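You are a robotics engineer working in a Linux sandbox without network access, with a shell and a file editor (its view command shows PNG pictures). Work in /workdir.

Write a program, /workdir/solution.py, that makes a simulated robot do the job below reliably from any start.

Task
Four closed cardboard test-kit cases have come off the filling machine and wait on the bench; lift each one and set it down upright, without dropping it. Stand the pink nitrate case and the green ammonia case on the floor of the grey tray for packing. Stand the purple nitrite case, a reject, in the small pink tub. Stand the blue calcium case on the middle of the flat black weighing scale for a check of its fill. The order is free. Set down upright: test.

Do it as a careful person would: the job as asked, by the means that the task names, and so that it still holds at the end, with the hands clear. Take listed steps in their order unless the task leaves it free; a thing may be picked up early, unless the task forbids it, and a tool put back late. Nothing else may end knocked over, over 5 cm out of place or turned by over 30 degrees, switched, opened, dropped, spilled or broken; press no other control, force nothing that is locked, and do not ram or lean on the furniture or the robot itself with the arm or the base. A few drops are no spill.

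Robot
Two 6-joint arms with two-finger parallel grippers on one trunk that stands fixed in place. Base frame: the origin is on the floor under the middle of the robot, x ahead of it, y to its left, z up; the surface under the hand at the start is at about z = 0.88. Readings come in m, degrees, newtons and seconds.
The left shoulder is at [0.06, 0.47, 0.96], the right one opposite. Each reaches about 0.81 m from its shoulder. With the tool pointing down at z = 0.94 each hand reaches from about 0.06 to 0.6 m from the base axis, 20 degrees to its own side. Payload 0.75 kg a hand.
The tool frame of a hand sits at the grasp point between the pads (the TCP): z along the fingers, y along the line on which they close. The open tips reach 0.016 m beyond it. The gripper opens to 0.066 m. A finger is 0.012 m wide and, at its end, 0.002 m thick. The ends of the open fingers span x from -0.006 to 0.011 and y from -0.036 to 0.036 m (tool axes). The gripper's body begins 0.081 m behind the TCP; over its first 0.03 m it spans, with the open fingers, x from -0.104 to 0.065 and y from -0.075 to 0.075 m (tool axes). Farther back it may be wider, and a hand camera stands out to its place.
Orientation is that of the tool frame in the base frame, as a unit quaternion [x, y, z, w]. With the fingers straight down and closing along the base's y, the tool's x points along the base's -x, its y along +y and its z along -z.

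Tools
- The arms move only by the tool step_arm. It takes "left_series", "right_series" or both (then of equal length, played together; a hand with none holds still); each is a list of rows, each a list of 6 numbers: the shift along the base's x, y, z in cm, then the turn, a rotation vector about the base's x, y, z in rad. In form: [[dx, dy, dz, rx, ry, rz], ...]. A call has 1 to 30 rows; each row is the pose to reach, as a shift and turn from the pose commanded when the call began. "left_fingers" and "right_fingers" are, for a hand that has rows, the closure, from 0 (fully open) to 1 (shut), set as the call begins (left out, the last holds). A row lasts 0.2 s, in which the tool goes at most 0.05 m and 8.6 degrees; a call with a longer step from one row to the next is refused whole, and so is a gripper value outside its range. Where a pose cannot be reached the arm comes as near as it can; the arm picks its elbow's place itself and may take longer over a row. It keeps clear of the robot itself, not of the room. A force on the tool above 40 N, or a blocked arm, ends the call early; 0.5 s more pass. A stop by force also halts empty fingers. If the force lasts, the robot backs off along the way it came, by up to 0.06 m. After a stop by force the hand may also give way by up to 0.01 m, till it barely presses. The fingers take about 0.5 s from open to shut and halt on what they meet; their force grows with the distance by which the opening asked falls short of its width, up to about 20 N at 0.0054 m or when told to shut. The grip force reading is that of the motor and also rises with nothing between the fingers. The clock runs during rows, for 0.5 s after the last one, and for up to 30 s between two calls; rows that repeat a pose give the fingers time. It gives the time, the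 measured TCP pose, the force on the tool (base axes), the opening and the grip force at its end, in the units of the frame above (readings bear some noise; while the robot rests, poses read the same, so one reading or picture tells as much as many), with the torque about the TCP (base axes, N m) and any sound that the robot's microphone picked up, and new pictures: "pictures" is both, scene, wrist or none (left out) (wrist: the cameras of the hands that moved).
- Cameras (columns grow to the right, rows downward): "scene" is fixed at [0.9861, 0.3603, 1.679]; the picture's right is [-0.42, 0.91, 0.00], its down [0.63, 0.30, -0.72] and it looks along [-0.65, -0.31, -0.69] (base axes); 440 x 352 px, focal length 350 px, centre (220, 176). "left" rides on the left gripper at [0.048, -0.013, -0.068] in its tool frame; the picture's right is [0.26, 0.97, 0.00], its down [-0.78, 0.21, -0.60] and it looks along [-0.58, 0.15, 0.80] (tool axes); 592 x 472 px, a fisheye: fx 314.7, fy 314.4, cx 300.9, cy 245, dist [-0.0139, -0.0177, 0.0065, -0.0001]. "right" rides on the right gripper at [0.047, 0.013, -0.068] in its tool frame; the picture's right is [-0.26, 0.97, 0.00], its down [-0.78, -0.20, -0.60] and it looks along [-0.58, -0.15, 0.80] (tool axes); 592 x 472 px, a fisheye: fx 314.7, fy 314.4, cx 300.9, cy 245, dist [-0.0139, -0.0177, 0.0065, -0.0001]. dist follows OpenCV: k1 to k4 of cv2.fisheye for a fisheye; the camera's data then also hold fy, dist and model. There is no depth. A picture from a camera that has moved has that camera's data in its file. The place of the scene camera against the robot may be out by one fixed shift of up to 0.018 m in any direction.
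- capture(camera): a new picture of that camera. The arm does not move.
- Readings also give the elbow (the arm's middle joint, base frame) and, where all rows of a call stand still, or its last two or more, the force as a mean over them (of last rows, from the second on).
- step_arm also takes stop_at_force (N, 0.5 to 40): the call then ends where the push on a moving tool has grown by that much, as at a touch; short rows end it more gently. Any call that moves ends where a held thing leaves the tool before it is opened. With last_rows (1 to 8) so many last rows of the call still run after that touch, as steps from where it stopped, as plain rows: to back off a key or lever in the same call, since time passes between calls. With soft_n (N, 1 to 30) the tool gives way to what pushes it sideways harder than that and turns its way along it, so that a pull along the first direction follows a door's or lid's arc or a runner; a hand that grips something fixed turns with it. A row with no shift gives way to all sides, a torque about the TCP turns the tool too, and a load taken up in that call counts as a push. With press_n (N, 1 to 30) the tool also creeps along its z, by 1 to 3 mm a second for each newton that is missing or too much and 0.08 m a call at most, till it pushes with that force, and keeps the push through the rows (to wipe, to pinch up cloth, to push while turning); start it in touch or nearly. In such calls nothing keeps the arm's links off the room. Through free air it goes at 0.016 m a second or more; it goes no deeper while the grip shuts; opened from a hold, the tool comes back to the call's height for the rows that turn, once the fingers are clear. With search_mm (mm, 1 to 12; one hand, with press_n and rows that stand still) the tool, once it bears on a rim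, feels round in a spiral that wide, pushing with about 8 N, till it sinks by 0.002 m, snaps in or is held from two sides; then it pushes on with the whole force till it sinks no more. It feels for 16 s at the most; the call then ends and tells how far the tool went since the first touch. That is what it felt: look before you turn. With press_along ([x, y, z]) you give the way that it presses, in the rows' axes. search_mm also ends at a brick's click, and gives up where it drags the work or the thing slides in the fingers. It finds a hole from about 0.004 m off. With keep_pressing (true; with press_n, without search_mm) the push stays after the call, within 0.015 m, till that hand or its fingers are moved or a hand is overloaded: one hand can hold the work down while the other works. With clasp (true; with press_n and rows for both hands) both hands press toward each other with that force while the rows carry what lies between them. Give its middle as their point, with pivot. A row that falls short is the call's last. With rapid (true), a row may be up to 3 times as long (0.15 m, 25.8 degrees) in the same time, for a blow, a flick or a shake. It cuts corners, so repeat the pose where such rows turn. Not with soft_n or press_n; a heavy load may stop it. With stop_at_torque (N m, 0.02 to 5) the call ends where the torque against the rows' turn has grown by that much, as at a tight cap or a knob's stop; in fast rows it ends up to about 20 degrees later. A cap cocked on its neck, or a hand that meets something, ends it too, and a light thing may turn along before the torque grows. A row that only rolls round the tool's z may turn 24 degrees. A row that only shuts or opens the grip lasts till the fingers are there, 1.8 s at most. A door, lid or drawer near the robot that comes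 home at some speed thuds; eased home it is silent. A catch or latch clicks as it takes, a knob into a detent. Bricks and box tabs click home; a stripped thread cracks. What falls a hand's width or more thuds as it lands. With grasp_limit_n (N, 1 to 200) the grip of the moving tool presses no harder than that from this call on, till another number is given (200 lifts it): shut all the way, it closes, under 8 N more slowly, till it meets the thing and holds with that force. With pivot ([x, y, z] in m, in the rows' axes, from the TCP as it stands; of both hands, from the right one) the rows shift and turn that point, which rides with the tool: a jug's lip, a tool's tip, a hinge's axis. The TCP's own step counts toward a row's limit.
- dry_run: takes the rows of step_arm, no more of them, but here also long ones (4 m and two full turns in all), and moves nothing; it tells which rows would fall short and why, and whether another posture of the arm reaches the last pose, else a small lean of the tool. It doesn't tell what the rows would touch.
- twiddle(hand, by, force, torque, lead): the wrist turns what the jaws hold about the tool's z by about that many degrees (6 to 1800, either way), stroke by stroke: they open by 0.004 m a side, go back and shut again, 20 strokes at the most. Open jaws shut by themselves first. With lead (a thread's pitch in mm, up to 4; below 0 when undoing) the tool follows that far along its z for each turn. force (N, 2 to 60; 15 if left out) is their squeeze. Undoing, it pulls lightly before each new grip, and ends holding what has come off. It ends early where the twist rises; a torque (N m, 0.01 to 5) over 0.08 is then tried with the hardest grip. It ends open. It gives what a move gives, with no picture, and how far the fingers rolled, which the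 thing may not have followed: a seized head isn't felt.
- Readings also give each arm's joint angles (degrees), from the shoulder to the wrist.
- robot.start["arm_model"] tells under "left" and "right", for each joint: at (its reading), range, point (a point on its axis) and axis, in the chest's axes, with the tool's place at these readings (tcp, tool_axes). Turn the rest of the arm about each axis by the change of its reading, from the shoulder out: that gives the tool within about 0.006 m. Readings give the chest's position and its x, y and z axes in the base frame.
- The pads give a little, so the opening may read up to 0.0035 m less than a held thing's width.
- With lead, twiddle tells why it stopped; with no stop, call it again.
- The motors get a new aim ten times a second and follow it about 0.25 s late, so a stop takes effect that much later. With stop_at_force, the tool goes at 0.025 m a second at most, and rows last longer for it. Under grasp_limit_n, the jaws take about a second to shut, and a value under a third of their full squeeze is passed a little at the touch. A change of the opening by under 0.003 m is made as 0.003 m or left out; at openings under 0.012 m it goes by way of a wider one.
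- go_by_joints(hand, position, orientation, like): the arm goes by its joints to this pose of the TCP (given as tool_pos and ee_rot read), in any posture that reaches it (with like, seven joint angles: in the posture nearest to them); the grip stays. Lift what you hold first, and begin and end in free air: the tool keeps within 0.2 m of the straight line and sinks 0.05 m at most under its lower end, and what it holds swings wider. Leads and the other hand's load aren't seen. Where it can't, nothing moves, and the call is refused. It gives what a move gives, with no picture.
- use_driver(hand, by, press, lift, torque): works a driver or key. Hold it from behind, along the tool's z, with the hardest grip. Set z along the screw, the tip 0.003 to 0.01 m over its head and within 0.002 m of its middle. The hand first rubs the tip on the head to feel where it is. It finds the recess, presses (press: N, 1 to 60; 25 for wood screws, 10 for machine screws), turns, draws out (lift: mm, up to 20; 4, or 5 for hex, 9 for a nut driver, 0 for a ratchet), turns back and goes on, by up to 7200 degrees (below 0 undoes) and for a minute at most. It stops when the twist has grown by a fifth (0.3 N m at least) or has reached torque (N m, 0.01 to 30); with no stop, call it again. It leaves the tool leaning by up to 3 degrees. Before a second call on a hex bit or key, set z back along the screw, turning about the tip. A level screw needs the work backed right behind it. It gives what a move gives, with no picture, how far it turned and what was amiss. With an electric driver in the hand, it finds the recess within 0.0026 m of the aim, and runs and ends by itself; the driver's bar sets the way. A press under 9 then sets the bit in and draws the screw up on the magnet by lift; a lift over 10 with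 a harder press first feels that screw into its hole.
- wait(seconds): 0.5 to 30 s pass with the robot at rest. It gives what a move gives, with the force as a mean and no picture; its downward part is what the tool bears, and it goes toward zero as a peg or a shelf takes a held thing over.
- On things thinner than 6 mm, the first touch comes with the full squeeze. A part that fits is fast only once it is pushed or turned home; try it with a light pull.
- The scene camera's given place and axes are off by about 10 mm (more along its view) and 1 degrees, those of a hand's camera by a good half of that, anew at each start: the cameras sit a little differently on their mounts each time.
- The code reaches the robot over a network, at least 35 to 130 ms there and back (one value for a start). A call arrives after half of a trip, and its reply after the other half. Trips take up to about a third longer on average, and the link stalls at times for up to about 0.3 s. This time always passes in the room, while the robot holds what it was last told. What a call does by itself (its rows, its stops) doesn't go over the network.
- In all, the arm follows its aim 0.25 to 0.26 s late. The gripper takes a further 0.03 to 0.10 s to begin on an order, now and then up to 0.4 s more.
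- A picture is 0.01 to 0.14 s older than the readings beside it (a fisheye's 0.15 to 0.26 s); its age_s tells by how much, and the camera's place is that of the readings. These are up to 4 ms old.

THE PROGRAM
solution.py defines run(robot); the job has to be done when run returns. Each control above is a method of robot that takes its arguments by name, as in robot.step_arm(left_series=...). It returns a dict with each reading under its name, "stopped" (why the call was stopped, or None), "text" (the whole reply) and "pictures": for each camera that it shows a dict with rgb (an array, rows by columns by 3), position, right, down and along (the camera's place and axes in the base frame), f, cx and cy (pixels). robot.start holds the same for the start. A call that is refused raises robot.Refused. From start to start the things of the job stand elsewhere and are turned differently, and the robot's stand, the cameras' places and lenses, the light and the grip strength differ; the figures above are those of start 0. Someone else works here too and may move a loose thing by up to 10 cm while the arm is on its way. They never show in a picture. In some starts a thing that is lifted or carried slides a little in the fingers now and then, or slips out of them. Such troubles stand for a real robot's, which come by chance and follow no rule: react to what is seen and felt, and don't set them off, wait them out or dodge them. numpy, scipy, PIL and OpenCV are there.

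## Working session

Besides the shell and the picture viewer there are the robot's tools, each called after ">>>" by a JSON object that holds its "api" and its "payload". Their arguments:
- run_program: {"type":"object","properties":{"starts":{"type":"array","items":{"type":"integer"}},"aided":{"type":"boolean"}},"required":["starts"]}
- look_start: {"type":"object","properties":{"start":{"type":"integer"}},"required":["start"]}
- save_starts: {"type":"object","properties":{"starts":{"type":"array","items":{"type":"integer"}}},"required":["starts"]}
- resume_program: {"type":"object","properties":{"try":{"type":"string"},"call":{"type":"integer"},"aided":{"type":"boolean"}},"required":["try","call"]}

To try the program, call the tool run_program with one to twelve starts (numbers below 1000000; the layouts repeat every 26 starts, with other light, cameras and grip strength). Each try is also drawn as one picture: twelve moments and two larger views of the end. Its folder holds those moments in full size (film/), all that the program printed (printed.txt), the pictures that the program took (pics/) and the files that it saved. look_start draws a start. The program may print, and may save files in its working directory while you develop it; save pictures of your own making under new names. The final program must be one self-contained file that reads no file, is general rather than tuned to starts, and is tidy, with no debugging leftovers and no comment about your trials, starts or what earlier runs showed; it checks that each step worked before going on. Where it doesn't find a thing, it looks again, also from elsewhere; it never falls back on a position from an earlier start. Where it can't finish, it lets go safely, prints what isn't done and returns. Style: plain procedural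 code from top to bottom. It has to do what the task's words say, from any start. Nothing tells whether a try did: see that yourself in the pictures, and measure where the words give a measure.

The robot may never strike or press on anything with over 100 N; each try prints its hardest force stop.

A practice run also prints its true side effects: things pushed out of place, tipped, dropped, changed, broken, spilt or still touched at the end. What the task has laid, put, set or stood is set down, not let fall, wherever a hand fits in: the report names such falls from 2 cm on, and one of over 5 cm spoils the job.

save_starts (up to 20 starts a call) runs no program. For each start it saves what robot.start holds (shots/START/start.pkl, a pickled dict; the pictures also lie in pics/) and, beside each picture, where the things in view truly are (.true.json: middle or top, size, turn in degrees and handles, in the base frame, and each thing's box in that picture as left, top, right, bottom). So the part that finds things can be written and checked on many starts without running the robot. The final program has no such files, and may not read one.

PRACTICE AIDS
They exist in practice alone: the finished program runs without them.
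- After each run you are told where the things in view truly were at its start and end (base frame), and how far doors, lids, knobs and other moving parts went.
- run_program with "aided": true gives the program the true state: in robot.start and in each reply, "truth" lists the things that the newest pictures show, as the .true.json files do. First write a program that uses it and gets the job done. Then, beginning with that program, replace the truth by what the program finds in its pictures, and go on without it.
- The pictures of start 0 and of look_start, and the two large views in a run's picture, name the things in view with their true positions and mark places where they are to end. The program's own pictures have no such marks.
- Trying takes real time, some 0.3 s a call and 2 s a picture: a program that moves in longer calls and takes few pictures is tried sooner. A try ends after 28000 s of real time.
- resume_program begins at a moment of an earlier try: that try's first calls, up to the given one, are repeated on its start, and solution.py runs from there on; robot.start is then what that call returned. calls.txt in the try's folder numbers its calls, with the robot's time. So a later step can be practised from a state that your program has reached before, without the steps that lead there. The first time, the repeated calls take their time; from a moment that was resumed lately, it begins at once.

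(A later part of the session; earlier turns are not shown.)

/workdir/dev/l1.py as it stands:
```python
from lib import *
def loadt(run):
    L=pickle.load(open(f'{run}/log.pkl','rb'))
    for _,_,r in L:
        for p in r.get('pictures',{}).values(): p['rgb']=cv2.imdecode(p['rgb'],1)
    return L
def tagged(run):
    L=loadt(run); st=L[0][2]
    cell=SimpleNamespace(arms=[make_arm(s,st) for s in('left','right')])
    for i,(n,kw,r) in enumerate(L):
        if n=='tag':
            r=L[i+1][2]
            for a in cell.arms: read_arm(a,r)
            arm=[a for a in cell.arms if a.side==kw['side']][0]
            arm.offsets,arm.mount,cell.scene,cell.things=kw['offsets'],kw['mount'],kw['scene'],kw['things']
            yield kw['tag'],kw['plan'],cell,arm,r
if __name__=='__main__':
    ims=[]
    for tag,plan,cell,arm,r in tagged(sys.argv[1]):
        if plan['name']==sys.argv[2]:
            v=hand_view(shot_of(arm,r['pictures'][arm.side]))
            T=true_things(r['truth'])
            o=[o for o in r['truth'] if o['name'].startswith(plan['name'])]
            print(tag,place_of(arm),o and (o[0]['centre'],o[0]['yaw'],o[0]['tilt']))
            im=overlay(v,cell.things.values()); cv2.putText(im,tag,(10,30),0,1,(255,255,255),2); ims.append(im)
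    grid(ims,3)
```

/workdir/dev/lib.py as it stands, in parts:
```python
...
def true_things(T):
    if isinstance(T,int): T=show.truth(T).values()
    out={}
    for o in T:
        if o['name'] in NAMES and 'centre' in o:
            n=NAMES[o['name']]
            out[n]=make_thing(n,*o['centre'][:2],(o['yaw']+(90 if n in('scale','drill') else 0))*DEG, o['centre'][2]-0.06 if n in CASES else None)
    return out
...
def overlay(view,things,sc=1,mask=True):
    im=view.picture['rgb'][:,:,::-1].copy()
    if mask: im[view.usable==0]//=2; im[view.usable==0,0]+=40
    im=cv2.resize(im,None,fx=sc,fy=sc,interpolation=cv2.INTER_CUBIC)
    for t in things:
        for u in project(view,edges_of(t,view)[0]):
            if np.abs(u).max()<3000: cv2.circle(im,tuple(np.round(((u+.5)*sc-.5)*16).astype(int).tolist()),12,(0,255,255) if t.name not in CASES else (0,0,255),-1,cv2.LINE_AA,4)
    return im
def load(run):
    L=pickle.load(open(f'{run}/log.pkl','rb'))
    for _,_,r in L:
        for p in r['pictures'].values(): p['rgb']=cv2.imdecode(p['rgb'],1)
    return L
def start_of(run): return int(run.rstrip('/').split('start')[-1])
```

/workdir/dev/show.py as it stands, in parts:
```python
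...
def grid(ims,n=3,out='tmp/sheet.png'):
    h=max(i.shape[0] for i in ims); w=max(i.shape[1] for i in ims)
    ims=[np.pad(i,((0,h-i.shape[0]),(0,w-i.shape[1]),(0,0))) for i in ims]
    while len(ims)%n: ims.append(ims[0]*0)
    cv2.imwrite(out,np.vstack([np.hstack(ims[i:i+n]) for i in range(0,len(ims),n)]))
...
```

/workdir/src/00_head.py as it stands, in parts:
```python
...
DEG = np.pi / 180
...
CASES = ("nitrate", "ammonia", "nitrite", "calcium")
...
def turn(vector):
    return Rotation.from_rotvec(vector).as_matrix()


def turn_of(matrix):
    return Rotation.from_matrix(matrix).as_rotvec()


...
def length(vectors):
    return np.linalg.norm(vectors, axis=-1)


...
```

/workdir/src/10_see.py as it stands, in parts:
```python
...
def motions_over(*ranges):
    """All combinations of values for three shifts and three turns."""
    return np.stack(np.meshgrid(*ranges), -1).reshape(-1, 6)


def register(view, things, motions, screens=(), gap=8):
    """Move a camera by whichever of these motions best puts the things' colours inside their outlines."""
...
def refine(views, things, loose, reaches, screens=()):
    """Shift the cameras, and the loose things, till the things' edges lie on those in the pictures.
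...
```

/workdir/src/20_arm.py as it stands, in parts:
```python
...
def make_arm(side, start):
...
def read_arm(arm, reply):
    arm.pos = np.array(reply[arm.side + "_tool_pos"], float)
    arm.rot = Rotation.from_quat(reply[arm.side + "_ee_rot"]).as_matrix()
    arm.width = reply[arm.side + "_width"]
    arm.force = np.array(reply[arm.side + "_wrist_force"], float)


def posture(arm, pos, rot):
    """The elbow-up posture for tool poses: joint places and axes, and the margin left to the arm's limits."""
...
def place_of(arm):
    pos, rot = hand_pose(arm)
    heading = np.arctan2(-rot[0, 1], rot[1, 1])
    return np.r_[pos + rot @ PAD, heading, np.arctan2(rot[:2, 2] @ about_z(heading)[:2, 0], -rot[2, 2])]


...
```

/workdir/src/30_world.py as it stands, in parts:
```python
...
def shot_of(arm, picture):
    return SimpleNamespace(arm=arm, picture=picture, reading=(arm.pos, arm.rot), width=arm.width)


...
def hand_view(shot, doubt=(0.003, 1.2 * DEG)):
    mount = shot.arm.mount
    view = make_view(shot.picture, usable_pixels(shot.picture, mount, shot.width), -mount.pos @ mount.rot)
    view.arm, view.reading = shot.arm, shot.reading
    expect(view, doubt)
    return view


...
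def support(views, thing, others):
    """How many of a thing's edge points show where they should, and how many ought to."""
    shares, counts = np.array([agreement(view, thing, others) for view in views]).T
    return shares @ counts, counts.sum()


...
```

View /workdir/tmp/sheet.png

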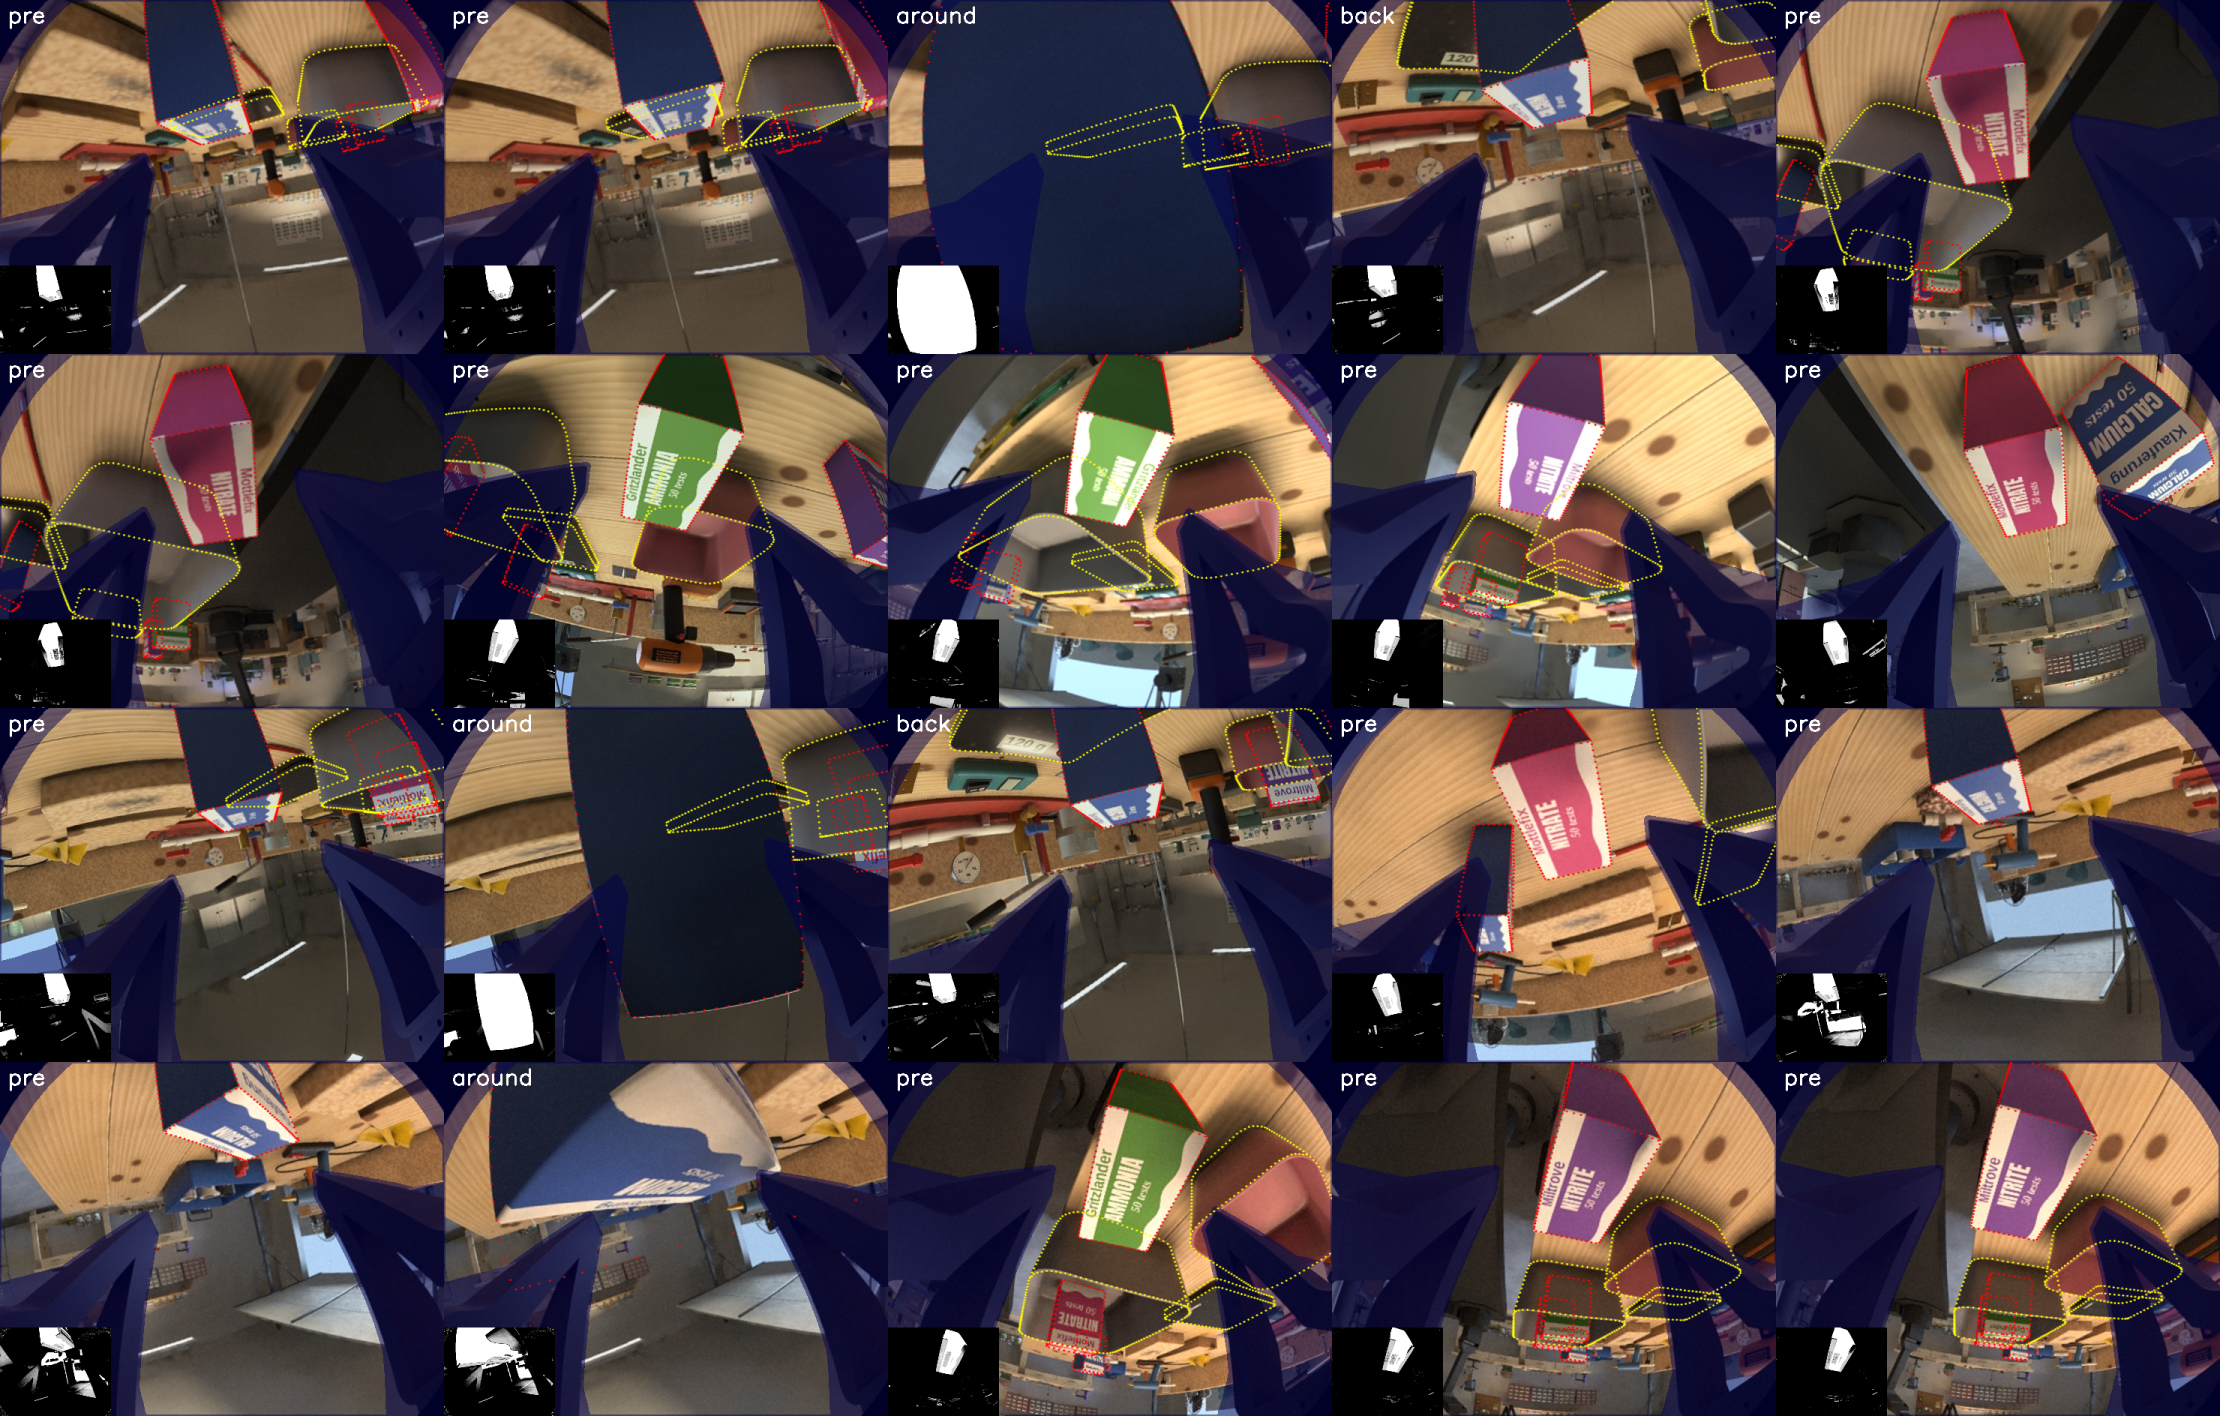

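```bash
cd /workdir && cat > dev/l3.py <<'EOF'
from l1 import *
R=np.arange(-18,19,3)/1000
M=motions_over(R,R,R,[0],[0],[0])
D={}
for run in sys.argv[1:]:
    L=loadt(run); st=L[0][2]
    arms=[make_arm(s,st) for s in('left','right')]
    for n,kw,r in L:
        if n=='tag':
            a=[a for a in arms if a.side==kw['side']][0]; a.offsets,a.mount=kw['offsets'],kw['mount']
    tag='survey'
    for n,kw,r in L:
        if n=='tag': tag=kw['tag']; continue
        if 'left_tool_pos' not in r: continue
        for arm in arms:
            read_arm(arm,r)
            if arm.side in r['pictures'] and tag in('survey','pre','back'):
                v=hand_view(shot_of(arm,r['pictures'][arm.side]),(0.015,2*DEG))
                T=true_things(start_of(run)); T2=true_things(r['truth']); T.update(T2)
                for n in CASES:
                    if n not in T2 and tag!='survey': T.pop(n)
                dr=[T.pop('drill')] if 'drill' in T else []
                th=list(T.values())
                register(v,th,M,dr); refine([v],th,{},(14,8,4,4),dr)
                seen_rot=v.rot@arm.mount.rot.T; seen_pos=v.pos-seen_rot@arm.mount.pos
                D.setdefault((run,arm.side),[]).append((tag,arm.pos,arm.rot,seen_pos,seen_rot,place_of(arm),sum(support([v],t,th)[0] for t in th),np.array(r[arm.side+'_joint angles'])))
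pickle.dump(D,open('tmp/sight.pkl','wb'))
EOF
python3 dev/l3.py runs/005_start*
cat > dev/l4.py <<'EOF'
from lib import *
D=pickle.load(open('tmp/sight.pkl','rb'))
st=pickle.load(open('shots/0/start.pkl','rb'))
for (run,side),S in D.items():
    arm=make_arm(side,st)
    S=[s for s in S if s[6]>60]
    pos,rot,sp,sr=(np.array([s[i] for s in S]) for i in (1,2,3,4))
    P=posture(arm,pos,rot); ax=P.axes
    A=np.stack([ax[...,0],ax[...,1],ax[...,1],ax[...,2],ax[...,3],ax[...,4]],-1)
    pts=np.stack([0*pos+arm.shoulder,0*pos+arm.shoulder,P.elbow,P.wrist,P.wrist,P.wrist],-1)
    Jv=np.cross(A,pos[...,None]-pts,axis=1)
    dp=sp-pos; dr=turn_of(sr@np.swapaxes(rot,1,2))
    I=np.broadcast_to(np.eye(3),rot.shape); Z=0*I
    print(run,side,len(S),'raw rms',np.sqrt((dp**2).sum(1).mean()).round(4))
    for nm,Jp,Jr in (('joints',Jv,A),('+base',np.dstack([Jv,I]),np.dstack([A,Z])),('+tool',np.dstack([Jv,rot]),np.dstack([A,Z])),('pivotTCP+base',np.dstack([0*Jv,I]),np.dstack([A,Z])),('pivotTCP+tool',np.dstack([0*Jv,rot]),np.dstack([A,Z]))):
        rows=np.vstack([np.vstack(Jp)/0.002,np.vstack(Jr)/(0.4*DEG),np.eye(Jp.shape[2])*3]); y=np.r_[dp.ravel()/0.002,dr.ravel()/(0.4*DEG),np.zeros(Jp.shape[2])]
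        x=np.linalg.lstsq(rows,y,rcond=None)[0]
        print(f'   {nm:14s}',(x[:6]/DEG).round(1),(x[6:]*1e3).round(),'pos res',(length(Jp@x-dp)*1e3).round().astype(int),'rot',(np.sqrt((length(Jr@x-dr)**2).mean())/DEG).round(2))
EOF
python3 dev/l4.py
```

```text
runs/005_start0 left 8 raw rms 0.0035
   joints         [-0.9  0.1 -0.2  2.  -0.3 -1.1] [] pos res [1 0 2 2 5 1 1 1] rot 0.52
   +base          [-0.6  0.4 -0.4  2.  -0.4 -0.9] [-2. -0.  1.] pos res [1 1 2 2 5 1 1 1] rot 0.49
   +tool          [-0.8  0.1  0.   2.  -0.5 -1. ] [-0. -1. -1.] pos res [1 0 2 3 5 1 1 1] rot 0.52
   pivotTCP+base  [ 0.4 -0.  -0.   1.9 -0.4  0.1] [ 2. -1.  1.] pos res [2 1 3 3 5 2 2 2] rot 0.44
   pivotTCP+tool  [ 0.4 -0.  -0.   1.9 -0.4  0.1] [-2. -1. -1.] pos res [2 2 3 3 5 2 1 2] rot 0.44
runs/005_start0 right 12 raw rms 0.0076
   joints         [ 1.6  0.  -0.1 -3.8 -0.7 -4.1] [] pos res [4 2 3 5 6 4 4 5 2 2 2 2] rot 0.83
   +base          [ 0.8  0.6 -0.3 -3.9 -0.9 -4.9] [-7.  5.  4.] pos res [1 2 4 4 4 1 2 2 3 1 1 0] rot 0.57
   +tool          [ 1.5  0.1  0.  -3.8 -0.8 -4.3] [-0.  3. -2.] pos res [2 1 3 4 5 3 2 2 1 3 3 2] rot 0.76
   pivotTCP+base  [ 0.4  0.2  0.2 -3.9 -0.9 -5.3] [-1.  3. -2.] pos res [ 4  4  1  3  9  8 10 10  8  6  6  7] rot 0.52
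   pivotTCP+tool  [ 0.4  0.2  0.2 -3.9 -0.9 -5.3] [0. 4. 1.] pos res [ 3  5  2  6  8  8 10  9  7  4  4  6] rot 0.52
runs/005_start1 left 11 raw rms 0.0061
   joints         [ 1.1 -0.9  0.4 -3.2 -0.8  0.4] [] pos res [1 2 5 3 3 1 1 4 5 2 6] rot 0.61
   +base          [ 1.4  0.1 -0.7 -3.3 -0.7  0.6] [-6.  3. -0.] pos res [1 2 3 2 5 1 1 1 0 1 5] rot 0.58
   +tool          [ 1.2 -0.6  0.1 -3.3 -0.8  0.4] [ 2.  0. -1.] pos res [2 2 4 4 4 1 2 2 3 1 5] rot 0.6
   pivotTCP+base  [ 1.6 -0.3 -0.3 -3.3 -0.8  0.9] [-3. -1.  3.] pos res [1 2 3 1 3 3 1 5 7 3 6] rot 0.58
   pivotTCP+tool  [ 1.6 -0.3 -0.3 -3.3 -0.8  0.9] [ 2. -2. -3.] pos res [2 2 2 4 4 3 4 5 8 3 7] rot 0.58
runs/005_start1 right 11 raw rms 0.0047
   joints         [-0.4 -0.1 -0.4  0.9  0.4 -3.5] [] pos res [2 2 2 3 6 4 1 1 4 3 8] rot 0.49
   +base          [-0.3  0.3 -0.5  0.9  0.1 -3.4] [-1. -2.  3.] pos res [2 2 2 3 5 3 1 2 4 2 7] rot 0.49
   +tool          [-0.4 -0.  -0.3  0.9  0.2 -3.5] [ 0. -0. -2.] pos res [2 2 2 2 5 3 2 2 2 2 8] rot 0.49
   pivotTCP+base  [-0.2 -0.2 -0.2  0.9  0.2 -3.3] [-0. -1.  3.] pos res [3 2 2 3 5 3 2 3 2 2 7] rot 0.47
   pivotTCP+tool  [-0.2 -0.2 -0.2  0.9  0.2 -3.3] [-0. -1. -3.] pos res [3 2 2 2 4 4 3 3 1 1 8] rot 0.47
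runs/005_start2 left 12 raw rms 0.0064
   joints         [-0.2  1.  -1.2  2.   1.8 -1.5] [] pos res [3 5 2 1 5 4 2 4 5 5 1 5] rot 0.49
   +base          [-0.4  0.   0.2  2.1  1.4 -1.7] [ 5. -3.  2.] pos res [2 3 2 2 3 3 1 1 1 1 0 6] rot 0.49
   +tool          [-0.3  0.7 -0.6  2.   1.5 -1.6] [-3.  0. -1.] pos res [1 4 1 2 3 2 3 2 2 3 1 6] rot 0.48
   pivotTCP+base  [-0.2  0.1  0.1  2.1  1.3 -1.5] [ 3.  3. -0.] pos res [4 4 3 2 6 3 3 4 6 5 1 6] rot 0.48
   pivotTCP+tool  [-0.2  0.1  0.1  2.1  1.3 -1.5] [-2.  3. -0.] pos res [6 3 4 5 8 4 7 6 6 6 1 5] rot 0.48
runs/005_start2 right 11 raw rms 0.0098
   joints         [ 2.1  0.2 -0.5 -5.2 -0.2 -1.5] [] pos res [ 3  3  7  3  3  6  1  2  2  2 10] rot 0.75
   +base          [ 1.3 -0.6  0.3 -5.3 -0.2 -2.3] [-1.  8. -1.] pos res [2 3 7 0 3 3 2 2 1 1 5] rot 0.67
   +tool          [ 1.7 -0.3  0.4 -5.2 -0.6 -1.8] [ 0.  4. -2.] pos res [1 3 6 5 5 3 1 0 2 4 8] rot 0.71
   pivotTCP+base  [ 1.3 -0.1 -0.1 -5.3 -0.3 -2.3] [4. 2. 5.] pos res [ 4  3  8  2  7  5  3  2 14 13  7] rot 0.67
   pivotTCP+tool  [ 1.3 -0.1 -0.1 -5.3 -0.3 -2.3] [-5.  2. -4.] pos res [ 3  4  9  6  5  5  3  2 14 13  7] rot 0.67
```

```bash
cd /workdir && python3 - <<'EOF'
import pickle,numpy as np,sys
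np.set_printoptions(suppress=True,precision=3,linewidth=170)
L=pickle.load(open('runs/005_start0/log.pkl','rb'))
n,kw,r=L[-1]
print(n,{k:np.array(v).shape for k,v in kw.items()}); print(np.array(kw['left_series'])[::3]); print(r['text'][:900]); print(L[-2][2]['text'][:300])
EOF
cat > dev/l5.py <<'EOF'
from l1 import *
ims=[]
for run in sys.argv[1:]:
    for tag,plan,cell,arm,r in tagged(run):
        if tag in('lifted','hover','low') and arm.width>.03 and len(ims)<18:
            v=hand_view(shot_of(arm,r['pictures'][arm.side]))
            o=[o for o in r['truth'] if o['name'].startswith(plan['name'])]
            print(plan['name'],tag,place_of(arm),o and (o[0]['centre'],o[0]['yaw'],o[0]['tilt']))
            im=overlay(v,[]); cv2.putText(im,tag,(10,30),0,1,(255,255,255),2); ims.append(cv2.resize(im,None,fx=.6,fy=.6,interpolation=cv2.INTER_AREA))
grid(ims,6)
EOF
python3 dev/l5.py runs/005_start1 runs/005_start2
```

```text
step_arm {'left_series': (28, 6)}
[[ 0.002  0.007  0.986 -0.007  0.002 -0.   ]
 [ 0.002  0.007  8.875 -0.006  0.001 -0.011]
 [ 1.808  4.751 13.179 -0.001  0.008  0.151]
 [ 3.407 11.03  13.833  0.003  0.02   0.374]
 [ 3.971 17.138 13.832  0.004  0.033  0.597]
 [ 3.653 22.953 13.831  0.003  0.047  0.82 ]
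 [ 2.524 28.364 13.83  -0.001  0.06   1.042]
 [ 0.635 33.237 13.828 -0.008  0.073  1.264]
 [-1.897 37.473 13.827 -0.017  0.085  1.485]
 [-4.384 40.519 12.359 -0.027  0.095  1.672]]
clock: 219.0
left_tool_pos: [0.3261, 0.4459, 1.1855]
left_ee_rot: [-0.626, 0.76, 0.117, 0.132]
left_wrist_force: [9.8, -5.5, 10.0]
left_ft_torque: [0.18, 0.31, 0.18]
left_width: 0.0656
left_gripper_force: 0.1
left_joint angles: [19.9, -12.9, 0.0, 81.9, -21.7, 113.3, 90.5]
left_elbow: [0.0521, 0.473, 1.2661]
right_tool_pos: [0.2469, -0.3582, 1.2196]
right_ee_rot: [-0.066, 0.997, 0.044, -0.017]
right_wrist_force: [1.7, 0.7, 1.0]
right_ft_torque: [-0.03, -0.01, 0.0]
right_width: 0.066
right_gripper_force: 0.0
right_joint angles: [25.9, -18.8, 0.0, 77.6, 6.3, 120.9, 21.4]
right_elbow: [0.0242, -0.487, 1.2631]
left joints allow a turn about the tool's z of: [260.0, -80.0]
chest position: [-0.0001, -0.0002, 0.9601]
chest axes: [[1.0, 0.0, 0.0], [0.0, 1.0, 0.0], [0.0, 0.0, 1.0]]
clock: 212.7
left_tool_pos: [0.3679, 0.0423, 1.0408]
left_ee_rot: [0.138, 0.97, -0.033, 0.197]
left_wrist_force: [2.6, -1.9, -6.6]
left_mean force: [1.62, -1.74, -7.17]
left_ft_torque: [-0.21, -0.23, -0.05]
left_width: 0.0656
left_gripper_force: 0.0
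left_joint angles: [60.0, 21.8, 0.0, 66.6, -15.9, 
ammonia lifted [ 0.285  0.225  0.985 -0.852  0.401] ([0.28, 0.225, 0.957], -48.0, 2)
ammonia hover [ 0.402  0.061  1.109 -0.012  0.436] ([0.4, 0.061, 1.078], 0.0, 0)
ammonia low [ 0.402  0.059  0.997 -0.011  0.437] ([0.399, 0.06, 0.965], 0.0, 1)
nitrite lifted [ 0.295  0.398  0.985 -1.21   0.43 ] ([0.297, 0.396, 0.963], -69.0, 1)
nitrite hover [ 0.483  0.258  1.126 -0.003  0.436] ([0.48, 0.258, 1.098], 0.0, 1)
nitrite low [ 0.483  0.257  0.993 -0.004  0.436] ([0.48, 0.259, 0.965], 0.0, 1)
nitrate lifted [ 0.369 -0.273  0.995 -1.56   0.441] ([0.368, -0.275, 0.961], 91.0, 1)
nitrate hover [ 0.401 -0.06   1.117  0.003  0.425] ([0.402, -0.061, 1.084], -179.0, 1)
nitrate low [ 0.401 -0.061  0.992 -0.004  0.433] ([0.401, -0.063, 0.959], -180.0, 1)
calcium lifted [ 0.468 -0.283  0.984  0.735  1.02 ] ([0.468, -0.286, 0.954], -137.0, 2)
calcium hover [ 0.624 -0.     1.028  1.024  1.046] ([0.624, -0.004, 0.999], -121.0, 0)
calcium low [ 0.624 -0.002  1.012  1.023  1.05 ] ([0.625, -0.005, 0.982], -121.0, 0)
nitrate lifted [ 0.36  -0.26   0.984 -0.126  0.328] ([0.364, -0.258, 0.958], 173.0, 2)
nitrate hover [ 0.332 -0.074  1.124 -0.     0.343] ([0.334, -0.072, 1.099], -180.0, 1)
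nitrate low [ 0.333 -0.075  0.995  0.002  0.355] ([0.335, -0.07, 0.97], -180.0, 0)
ammonia lifted [ 0.274  0.258  0.994 -1.387  0.241] ([0.275, 0.263, 0.962], 100.0, 1)
ammonia hover [0.331 0.045 1.125 0.012 0.264] ([0.336, 0.05, 1.096], -180.0, 1)
ammonia low [0.332 0.046 0.996 0.01  0.265] ([0.338, 0.051, 0.967], -180.0, 0)
```

View /workdir/tmp/sheet.png

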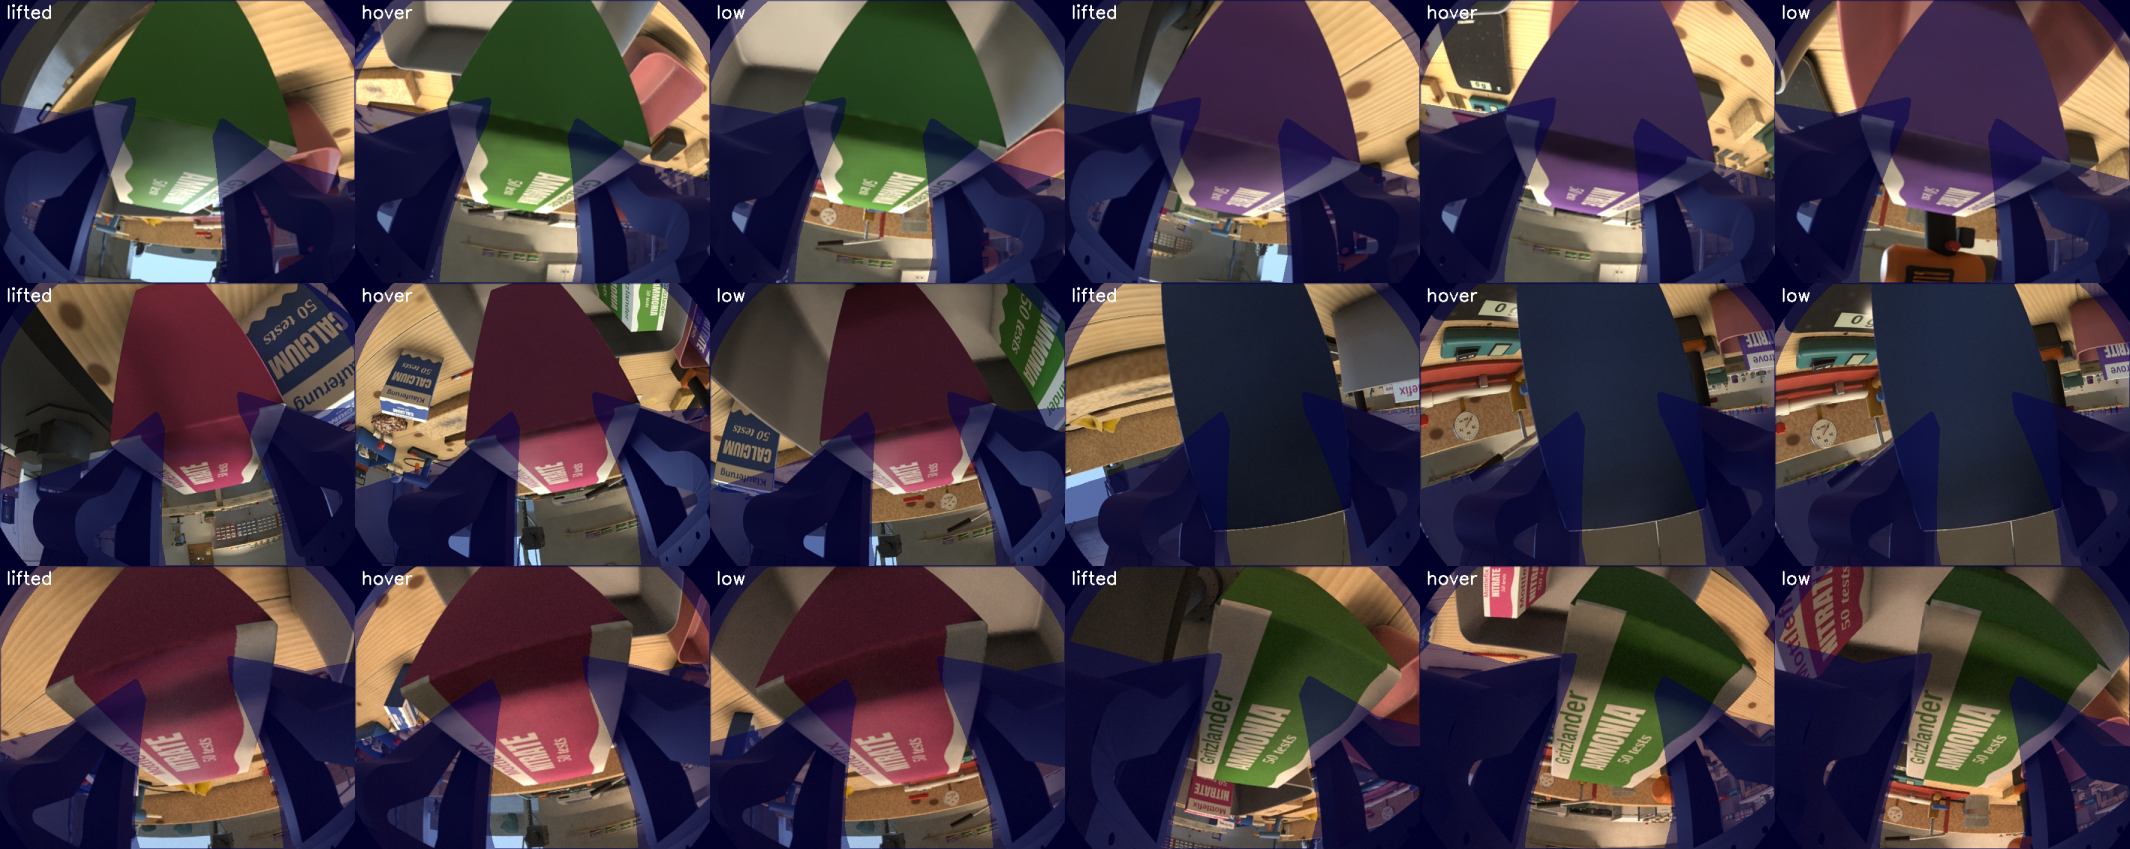

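```bash
cd /workdir && cat > dev/l6.py <<'EOF'
from lib import *
L=pickle.load(open(sys.argv[1]+'/log.pkl','rb')); side=sys.argv[2]
a=make_arm(side,L[0][2]); cp,cr=a.pos.copy(),a.rot.copy()
for i,(n,kw,r) in enumerate(L):
    if n=='tag' and kw['side']==side: print('   ',kw['tag'],kw['plan']['name'])
    if side+'_series' in kw:
        rows=np.array(kw[side+'_series']); row=rows[-1]
        cp=cp+row[:3]/100; cr=turn(row[3:])@cr; p0=a.pos; read_arm(a,r)
        if np.abs(rows).max()>0 or side+'_fingers' in kw: print(len(rows),'cmd',(row[:3]*10).round(),'last',((rows[-1]-rows[max(-len(rows),-4)])[:3]*10).round(),'got',((a.pos-p0)*1e3).round(),'off',((a.pos-cp)*1e3).round(),(turn_of(a.rot@cr.T)/DEG).round(1),a.force,r['stopped'] or '')
EOF
python3 dev/l6.py runs/005_start1 right
```

```text
14 cmd [ 103. -224.   84.] last [  3. -29.   0.] got [ 110. -221.   80.] off [ 6.  2. -4.] [ 0.3  1.8 -0.2] [16.1  8.9 13.8] 
12 cmd [ 40. 196.  -5.] last [ -0.  16. -10.] got [ 36. 193.  -1.] off [ 2. -0.  0.] [0.4 0.9 0.3] [7.2 5.4 9.2] 
11 cmd [-144.   -4.    5.] last [-17.  -3.  -0.] got [-142.   -2.    1.] off [ 4.  2. -4.] [-0.6  1.5 -0.3] [ -3.5  -7.4 -12.7] 
22 cmd [-49. -87.  13.] last [-3. -5.  1.] got [-49. -84.  16.] off [3. 5. 0.] [-0.2 -0.2  0.3] [ 7.3 13.2 12.1] 
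10 cmd [  21. -140.    7.] last [ -3. -18.   1.] got [  21. -144.   12.] off [3. 1. 5.] [ 0.6  0.4 -0.1] [ 8.3  6.6 12.5] 
28 cmd [ 124.  120. -148.] last [  4.   5. -65.] got [ 122.  119. -149.] off [ 0. -0.  4.] [-1.3 -0.2  0.4] [6.5 6.7 6. ] 
2 cmd [-0. -1. -8.] last [0. 0. 0.] got [  0.   1. -13.] off [ 1.  2. -2.] [-2.   0.3  0.5] [10.7 11.5  5.8] 
2 cmd [-0. -2.  6.] last [0. 0. 0.] got [-0. -2.  2.] off [ 1.  2. -6.] [-2.2  0.8  0.5] [13.1 15.4  5. ] 
2 cmd [-0. -0.  3.] last [0. 0. 0.] got [-0. -1.  3.] off [ 1.  1. -6.] [-2.1  0.8  0.5] [13.3 14.8  4.9] 
    pre nitrate
6 cmd [  2. -10. -26.] last [ 1. -3. -9.] got [  2. -10. -26.] off [ 0.  2. -6.] [-2.   0.9  0.6] [13.4 14.7  3.2] 
7 cmd [  0. -19. -40.] last [  0.  -5. -10.] got [ -1. -20. -38.] off [-1.  0. -4.] [-1.7  1.1  0.6] [12.8 13.3  2.1] 
2 cmd [ 2.  1. -2.] last [0. 0. 0.] got [ 1. -1.  1.] off [-2. -2. -2.] [-1.8  0.8  0.4] [5.5 5.8 1.4] 
2 cmd [ 1.  2. -2.] last [0. 0. 0.] got [-1.  2.  0.] off [-3. -3.  0.] [-1.7  0.3  0.2] [-4.6 -3.7 -1.6] 
2 cmd [ 1.  1. -2.] last [0. 0. 0.] got [1. 1. 0.] off [-4. -3.  3.] [-1.6 -0.2  0.2] [-10.2  -9.2  -4.1] 
    around nitrate
4 cmd [0. 0. 0.] last [0. 0. 0.] got [0. 1. 0.] off [-3. -2.  4.] [-1.1 -0.2  0.3] [-4.8 -4.2 -0.1] 
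    closed nitrate
6 cmd [ 0. -1. 27.] last [-0. -0.  9.] got [ 1. -0. 21.] off [-3. -1. -2.] [-1.5  0.2  0.4] [-7.5 -7.5 -7.9] 
    lifted nitrate
28 cmd [ 34. 185. 130.] last [-0. 27. -0.] got [ 36. 184. 131.] off [-1. -2. -1.] [-0.2 -0.3 -0.3] [-13.6 -21.8 -15.3] 
5 cmd [ -3.  29. -10.] last [-1.  9. -4.] got [-3. 30. -9.] off [-0. -2.  1.] [-0.2  0.3  0.2] [-10.4 -16.6  -9.4] 
    hover nitrate
12 cmd [  -0.   -1. -124.] last [ -0.  -0. -14.] got [  -1.    0. -139.] off [ -1.  -1. -14.] [-1.2  1.1  0.2] [12.4 19.6  2.9] 
2 cmd [ 0. -1. 15.] last [0. 0. 0.] got [-0. -1.  9.] off [ -1.  -0. -21.] [-1.7  1.3  0.2] [ 6.8 12.2 -3.3] 
2 cmd [ 0. -0.  6.] last [0. 0. 0.] got [-0. -1.  5.] off [ -1.  -1. -22.] [-2.   1.5  0.2] [ -0.9   0.2 -10.2] 
    low nitrate
3 cmd [ 0.  0. -4.] last [ 0.  0. -2.] got [1. 1. 1.] off [ -1.   0. -17.] [-1.6  1.3  0.3] [12.5 19.5  3.3] 
3 cmd [ 0.  0. -4.] last [ 0.  0. -2.] got [-0.  0. -3.] off [ -1.   0. -16.] [-1.5  1.3  0.3] [12.  19.5  2.7] 
3 cmd [ 0.  0. -4.] last [ 0.  0. -2.] got [ 0.  0. -2.] off [ -1.   1. -14.] [-1.2  1.2  0.2] [10.7 18.5  2.8] 
3 cmd [ 0.  0. -4.] last [ 0.  0. -2.] got [ 0.  0. -3.] off [ -1.   1. -13.] [-1.1  1.2  0.3] [10.1 17.5  2.7] 
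3 cmd [ 0.  0. -4.] last [ 0.  0. -2.] got [-1. -1. -5.] off [ -1.  -0. -14.] [-1.2  1.2  0.2] [11.6 17.9  2.4] 
3 cmd [ 0.  0. -4.] last [ 0.  0. -2.] got [ 0. -0. -2.] off [ -1.  -0. -12.] [-1.1  1.2  0.3] [12.  18.9  4.4] 
3 cmd [ 0.  0. -4.] last [ 0.  0. -2.] got [ 0. -0. -0.] off [-1. -0. -8.] [-0.9  0.7  0.5] [10.1 17.9  7.1] 
3 cmd [ 0.  0. -4.] last [ 0.  0. -2.] got [ 0. -0.  0.] off [-1. -1. -4.] [-0.6  0.4  0.5] [ 8.3 16.6  9.5] 
3 cmd [ 0.  0. -4.] last [ 0.  0. -2.] got [ 0. -0. -0.] off [-1. -1. -1.] [-0.2 -0.   0.6] [ 7.3 15.  10.3] 
    down nitrate
3 cmd [ 0.  0. 10.] last [0. 0. 5.] got [-2. -2.  1.] off [ -3.  -3. -10.] [-0.7  0.5  0.3] [ -6.3 -10.7  -8.7] 
4 cmd [0. 0. 0.] last [0. 0. 0.] got [0. 0. 1.] off [-3. -3. -9.] [-0.5  0.5  0.2] [-3.6 -5.9 -6.1] 
    opened nitrate
9 cmd [-29.   2.  61.] last [-5.  0. 10.] got [-24.   6.  52.] off [  2.   1. -19.] [-1.9  0.7  0.2] [ 0.4 -1.1 -8.2] 
    back nitrate
24 cmd [  40. -277.    4.] last [  0.   0. -30.] got [  37. -280.   31.] off [-2. -2.  9.] [ 0.5 -0.2  1. ] [0.3 1.3 7. ] 
3 cmd [  3.   3. -27.] last [  1.   1. -13.] got [  3.   2. -27.] off [-1. -3.  9.] [0.9 0.1 0.9] [-0.6 -2.1  5.8] 
    pre calcium
7 cmd [ 20.  21. -27.] last [ 5.  5. -7.] got [ 18.  22. -33.] off [-3. -3.  2.] [0.5 0.7 1. ] [-12.3  -4.6   0.1] 
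2 cmd [ 2. -0.  6.] last [0. 0. 0.] got [3. 0. 4.] off [-3. -2. -0.] [0.4 1.  0.8] [-8.3 -4.  -3.5] 
2 cmd [-0. -1.  3.] last [0. 0. 0.] got [-0.  0. -0.] off [-3. -2. -3.] [0.2 1.6 0.8] [-3.7  2.  -5.8] 
2 cmd [-0. -1.  3.] last [0. 0. 0.] got [ 0. -0.  1.] off [-2. -1. -5.] [0.1 1.8 0.6] [ 0.7  2.1 -3.7] 
8 cmd [ 29.  26. -38.] last [ 6.  5. -8.] got [ 26.  24. -31.] off [-4. -3.  2.] [0.5 0.6 0.6] [-10.6  -3.4   1.9] 
2 cmd [ 3.  2. -7.] last [0. 0. 0.] got [ 2.  2. -6.] off [-5. -3.  2.] [0.5 0.6 0.8] [-11.6  -4.1  -1.1] 
    around calcium
4 cmd [0. 0. 0.] last [0. 0. 0.] got [0. 0. 0.] off [-4. -3.  3.] [0.3 0.7 0.9] [-12.2  -3.8  -0.7] 
    closed calcium
6 cmd [-0. -1. 29.] last [-0. -0. 10.] got [ 1.  0. 13.] off [ -3.  -2. -14.] [0.  2.6 1. ] [  1.1   0.  -10.9] 
    lifted calcium
24 cmd [156. 281.  46.] last [  2.   7. -23.] got [159. 281.  55.] off [ 0. -2. -4.] [-0.   1.1  0.8] [6.5 3.8 5.3] 
2 cmd [-4. -0. -9.] last [0. 0. 0.] got [ -3.   0. -13.] off [ 1. -2. -9.] [-0.3  1.4  1. ] [-17.3 -10.8  -2.7] 
2 cmd [-0. -0.  4.] last [0. 0. 0.] got [ 0. -0. -2.] off [  1.  -2. -15.] [-0.6  1.7  0.9] [15.6  9.5  4.2] 
2 cmd [-1. -0.  6.] last [0. 0. 0.] got [0. 1. 5.] off [  2.  -2. -16.] [-0.6  1.7  0.7] [9.4 4.9 2.4] 
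    hover calcium
5 cmd [ -1.  -1. -21.] last [ -0.  -0. -10.] got [ -1.   0. -38.] off [  2.  -0. -34.] [-1.3  3.   0.6] [30.6 19.5  0.5] 
2 cmd [ 0. -1. 18.] last [0. 0. 0.] got [-1.  0. 10.] off [  0.   1. -42.] [-1.8  3.6  1.2] [14.   9.3 -4.5] 
2 cmd [ 1. -1.  8.] last [0. 0. 0.] got [ 2. -1. 12.] off [  2.   0. -38.] [-1.5  3.   0.9] [22.6 14.2 -2.1] 
2 cmd [-1.  0. -4.] last [0. 0. 0.] got [-1. -0. -0.] off [  3.  -0. -34.] [-1.4  2.9  0.8] [14.1  8.3 -1.6] 
    low calcium
3 cmd [ 0.  0. -4.] last [ 0.  0. -2.] got [-1. -0.  1.] off [  2.  -1. -29.] [-1.5  3.   0.9] [ 7.2  5.3 -1.8] 
3 cmd [ 0.  0. -4.] last [ 0.  0. -2.] got [ 1.  0. -5.] off [  2.  -0. -30.] [-1.5  2.9  0.9] [27.4 18.1  2. ] 
3 cmd [ 0.  0. -4.] last [ 0.  0. -2.] got [-1. -0. -8.] off [  2.  -1. -34.] [-1.6  3.1  0.9] [30.  19.5  1.2] 
3 cmd [ 0.  0. -4.] last [ 0.  0. -2.] got [-0.  0. -2.] off [  2.  -0. -32.] [-1.6  3.1  0.9] [28.  17.5  0.5] 
3 cmd [ 0.  0. -4.] last [ 0.  0. -2.] got [-0. -1. -5.] off [  1.  -1. -33.] [-1.6  3.1  0.9] [29.8 17.9  0.2] 
3 cmd [ 0.  0. -4.] last [ 0.  0. -2.] got [-0.  0. -5.] off [  1.  -1. -34.] [-1.6  3.1  0.9] [31.5 19.4 -0.4] 
3 cmd [ 0.  0. -4.] last [ 0.  0. -2.] got [0. 0. 0.] off [  1.  -1. -30.] [-1.3  2.9  0.9] [30.1 18.7  1.3] 
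3 cmd [ 0.  0. -4.] last [ 0.  0. -2.] got [ 0.  0. -1.] off [  2.  -1. -26.] [-1.   2.7  0.7] [28.3 17.9  2.7] 
3 cmd [ 0.  0. -4.] last [ 0.  0. -2.] got [-0. -0.  0.] off [  1.  -1. -22.] [-0.8  2.4  0.8] [23.2 14.9  1.8] 
    down calcium
3 cmd [ 0.  0. 10.] last [0. 0. 5.] got [ 0. -0.  5.] off [  1.  -1. -27.] [-1.3  2.6  0.7] [-6.4 -3.  -6.2] 
4 cmd [0. 0. 0.] last [0. 0. 0.] got [0. 0. 1.] off [  1.  -1. -26.] [-1.   2.4  0.8] [13.2  8.4  0.1] 
    opened calcium
11 cmd [-33. -55.  61.] last [-4. -7.  8.] got [-30. -51.  62.] off [  4.   3. -25.] [-0.7  2.4  0.9] [22.9 14.8  2. ] 
    back calcium
25 cmd [-345. -302.  134.] last [-20. -14.   7.] got [-345. -303.  160.] off [4. 2. 1.] [0.1 1.  0.3] [ 1.5  1.4 -7.6] 
```

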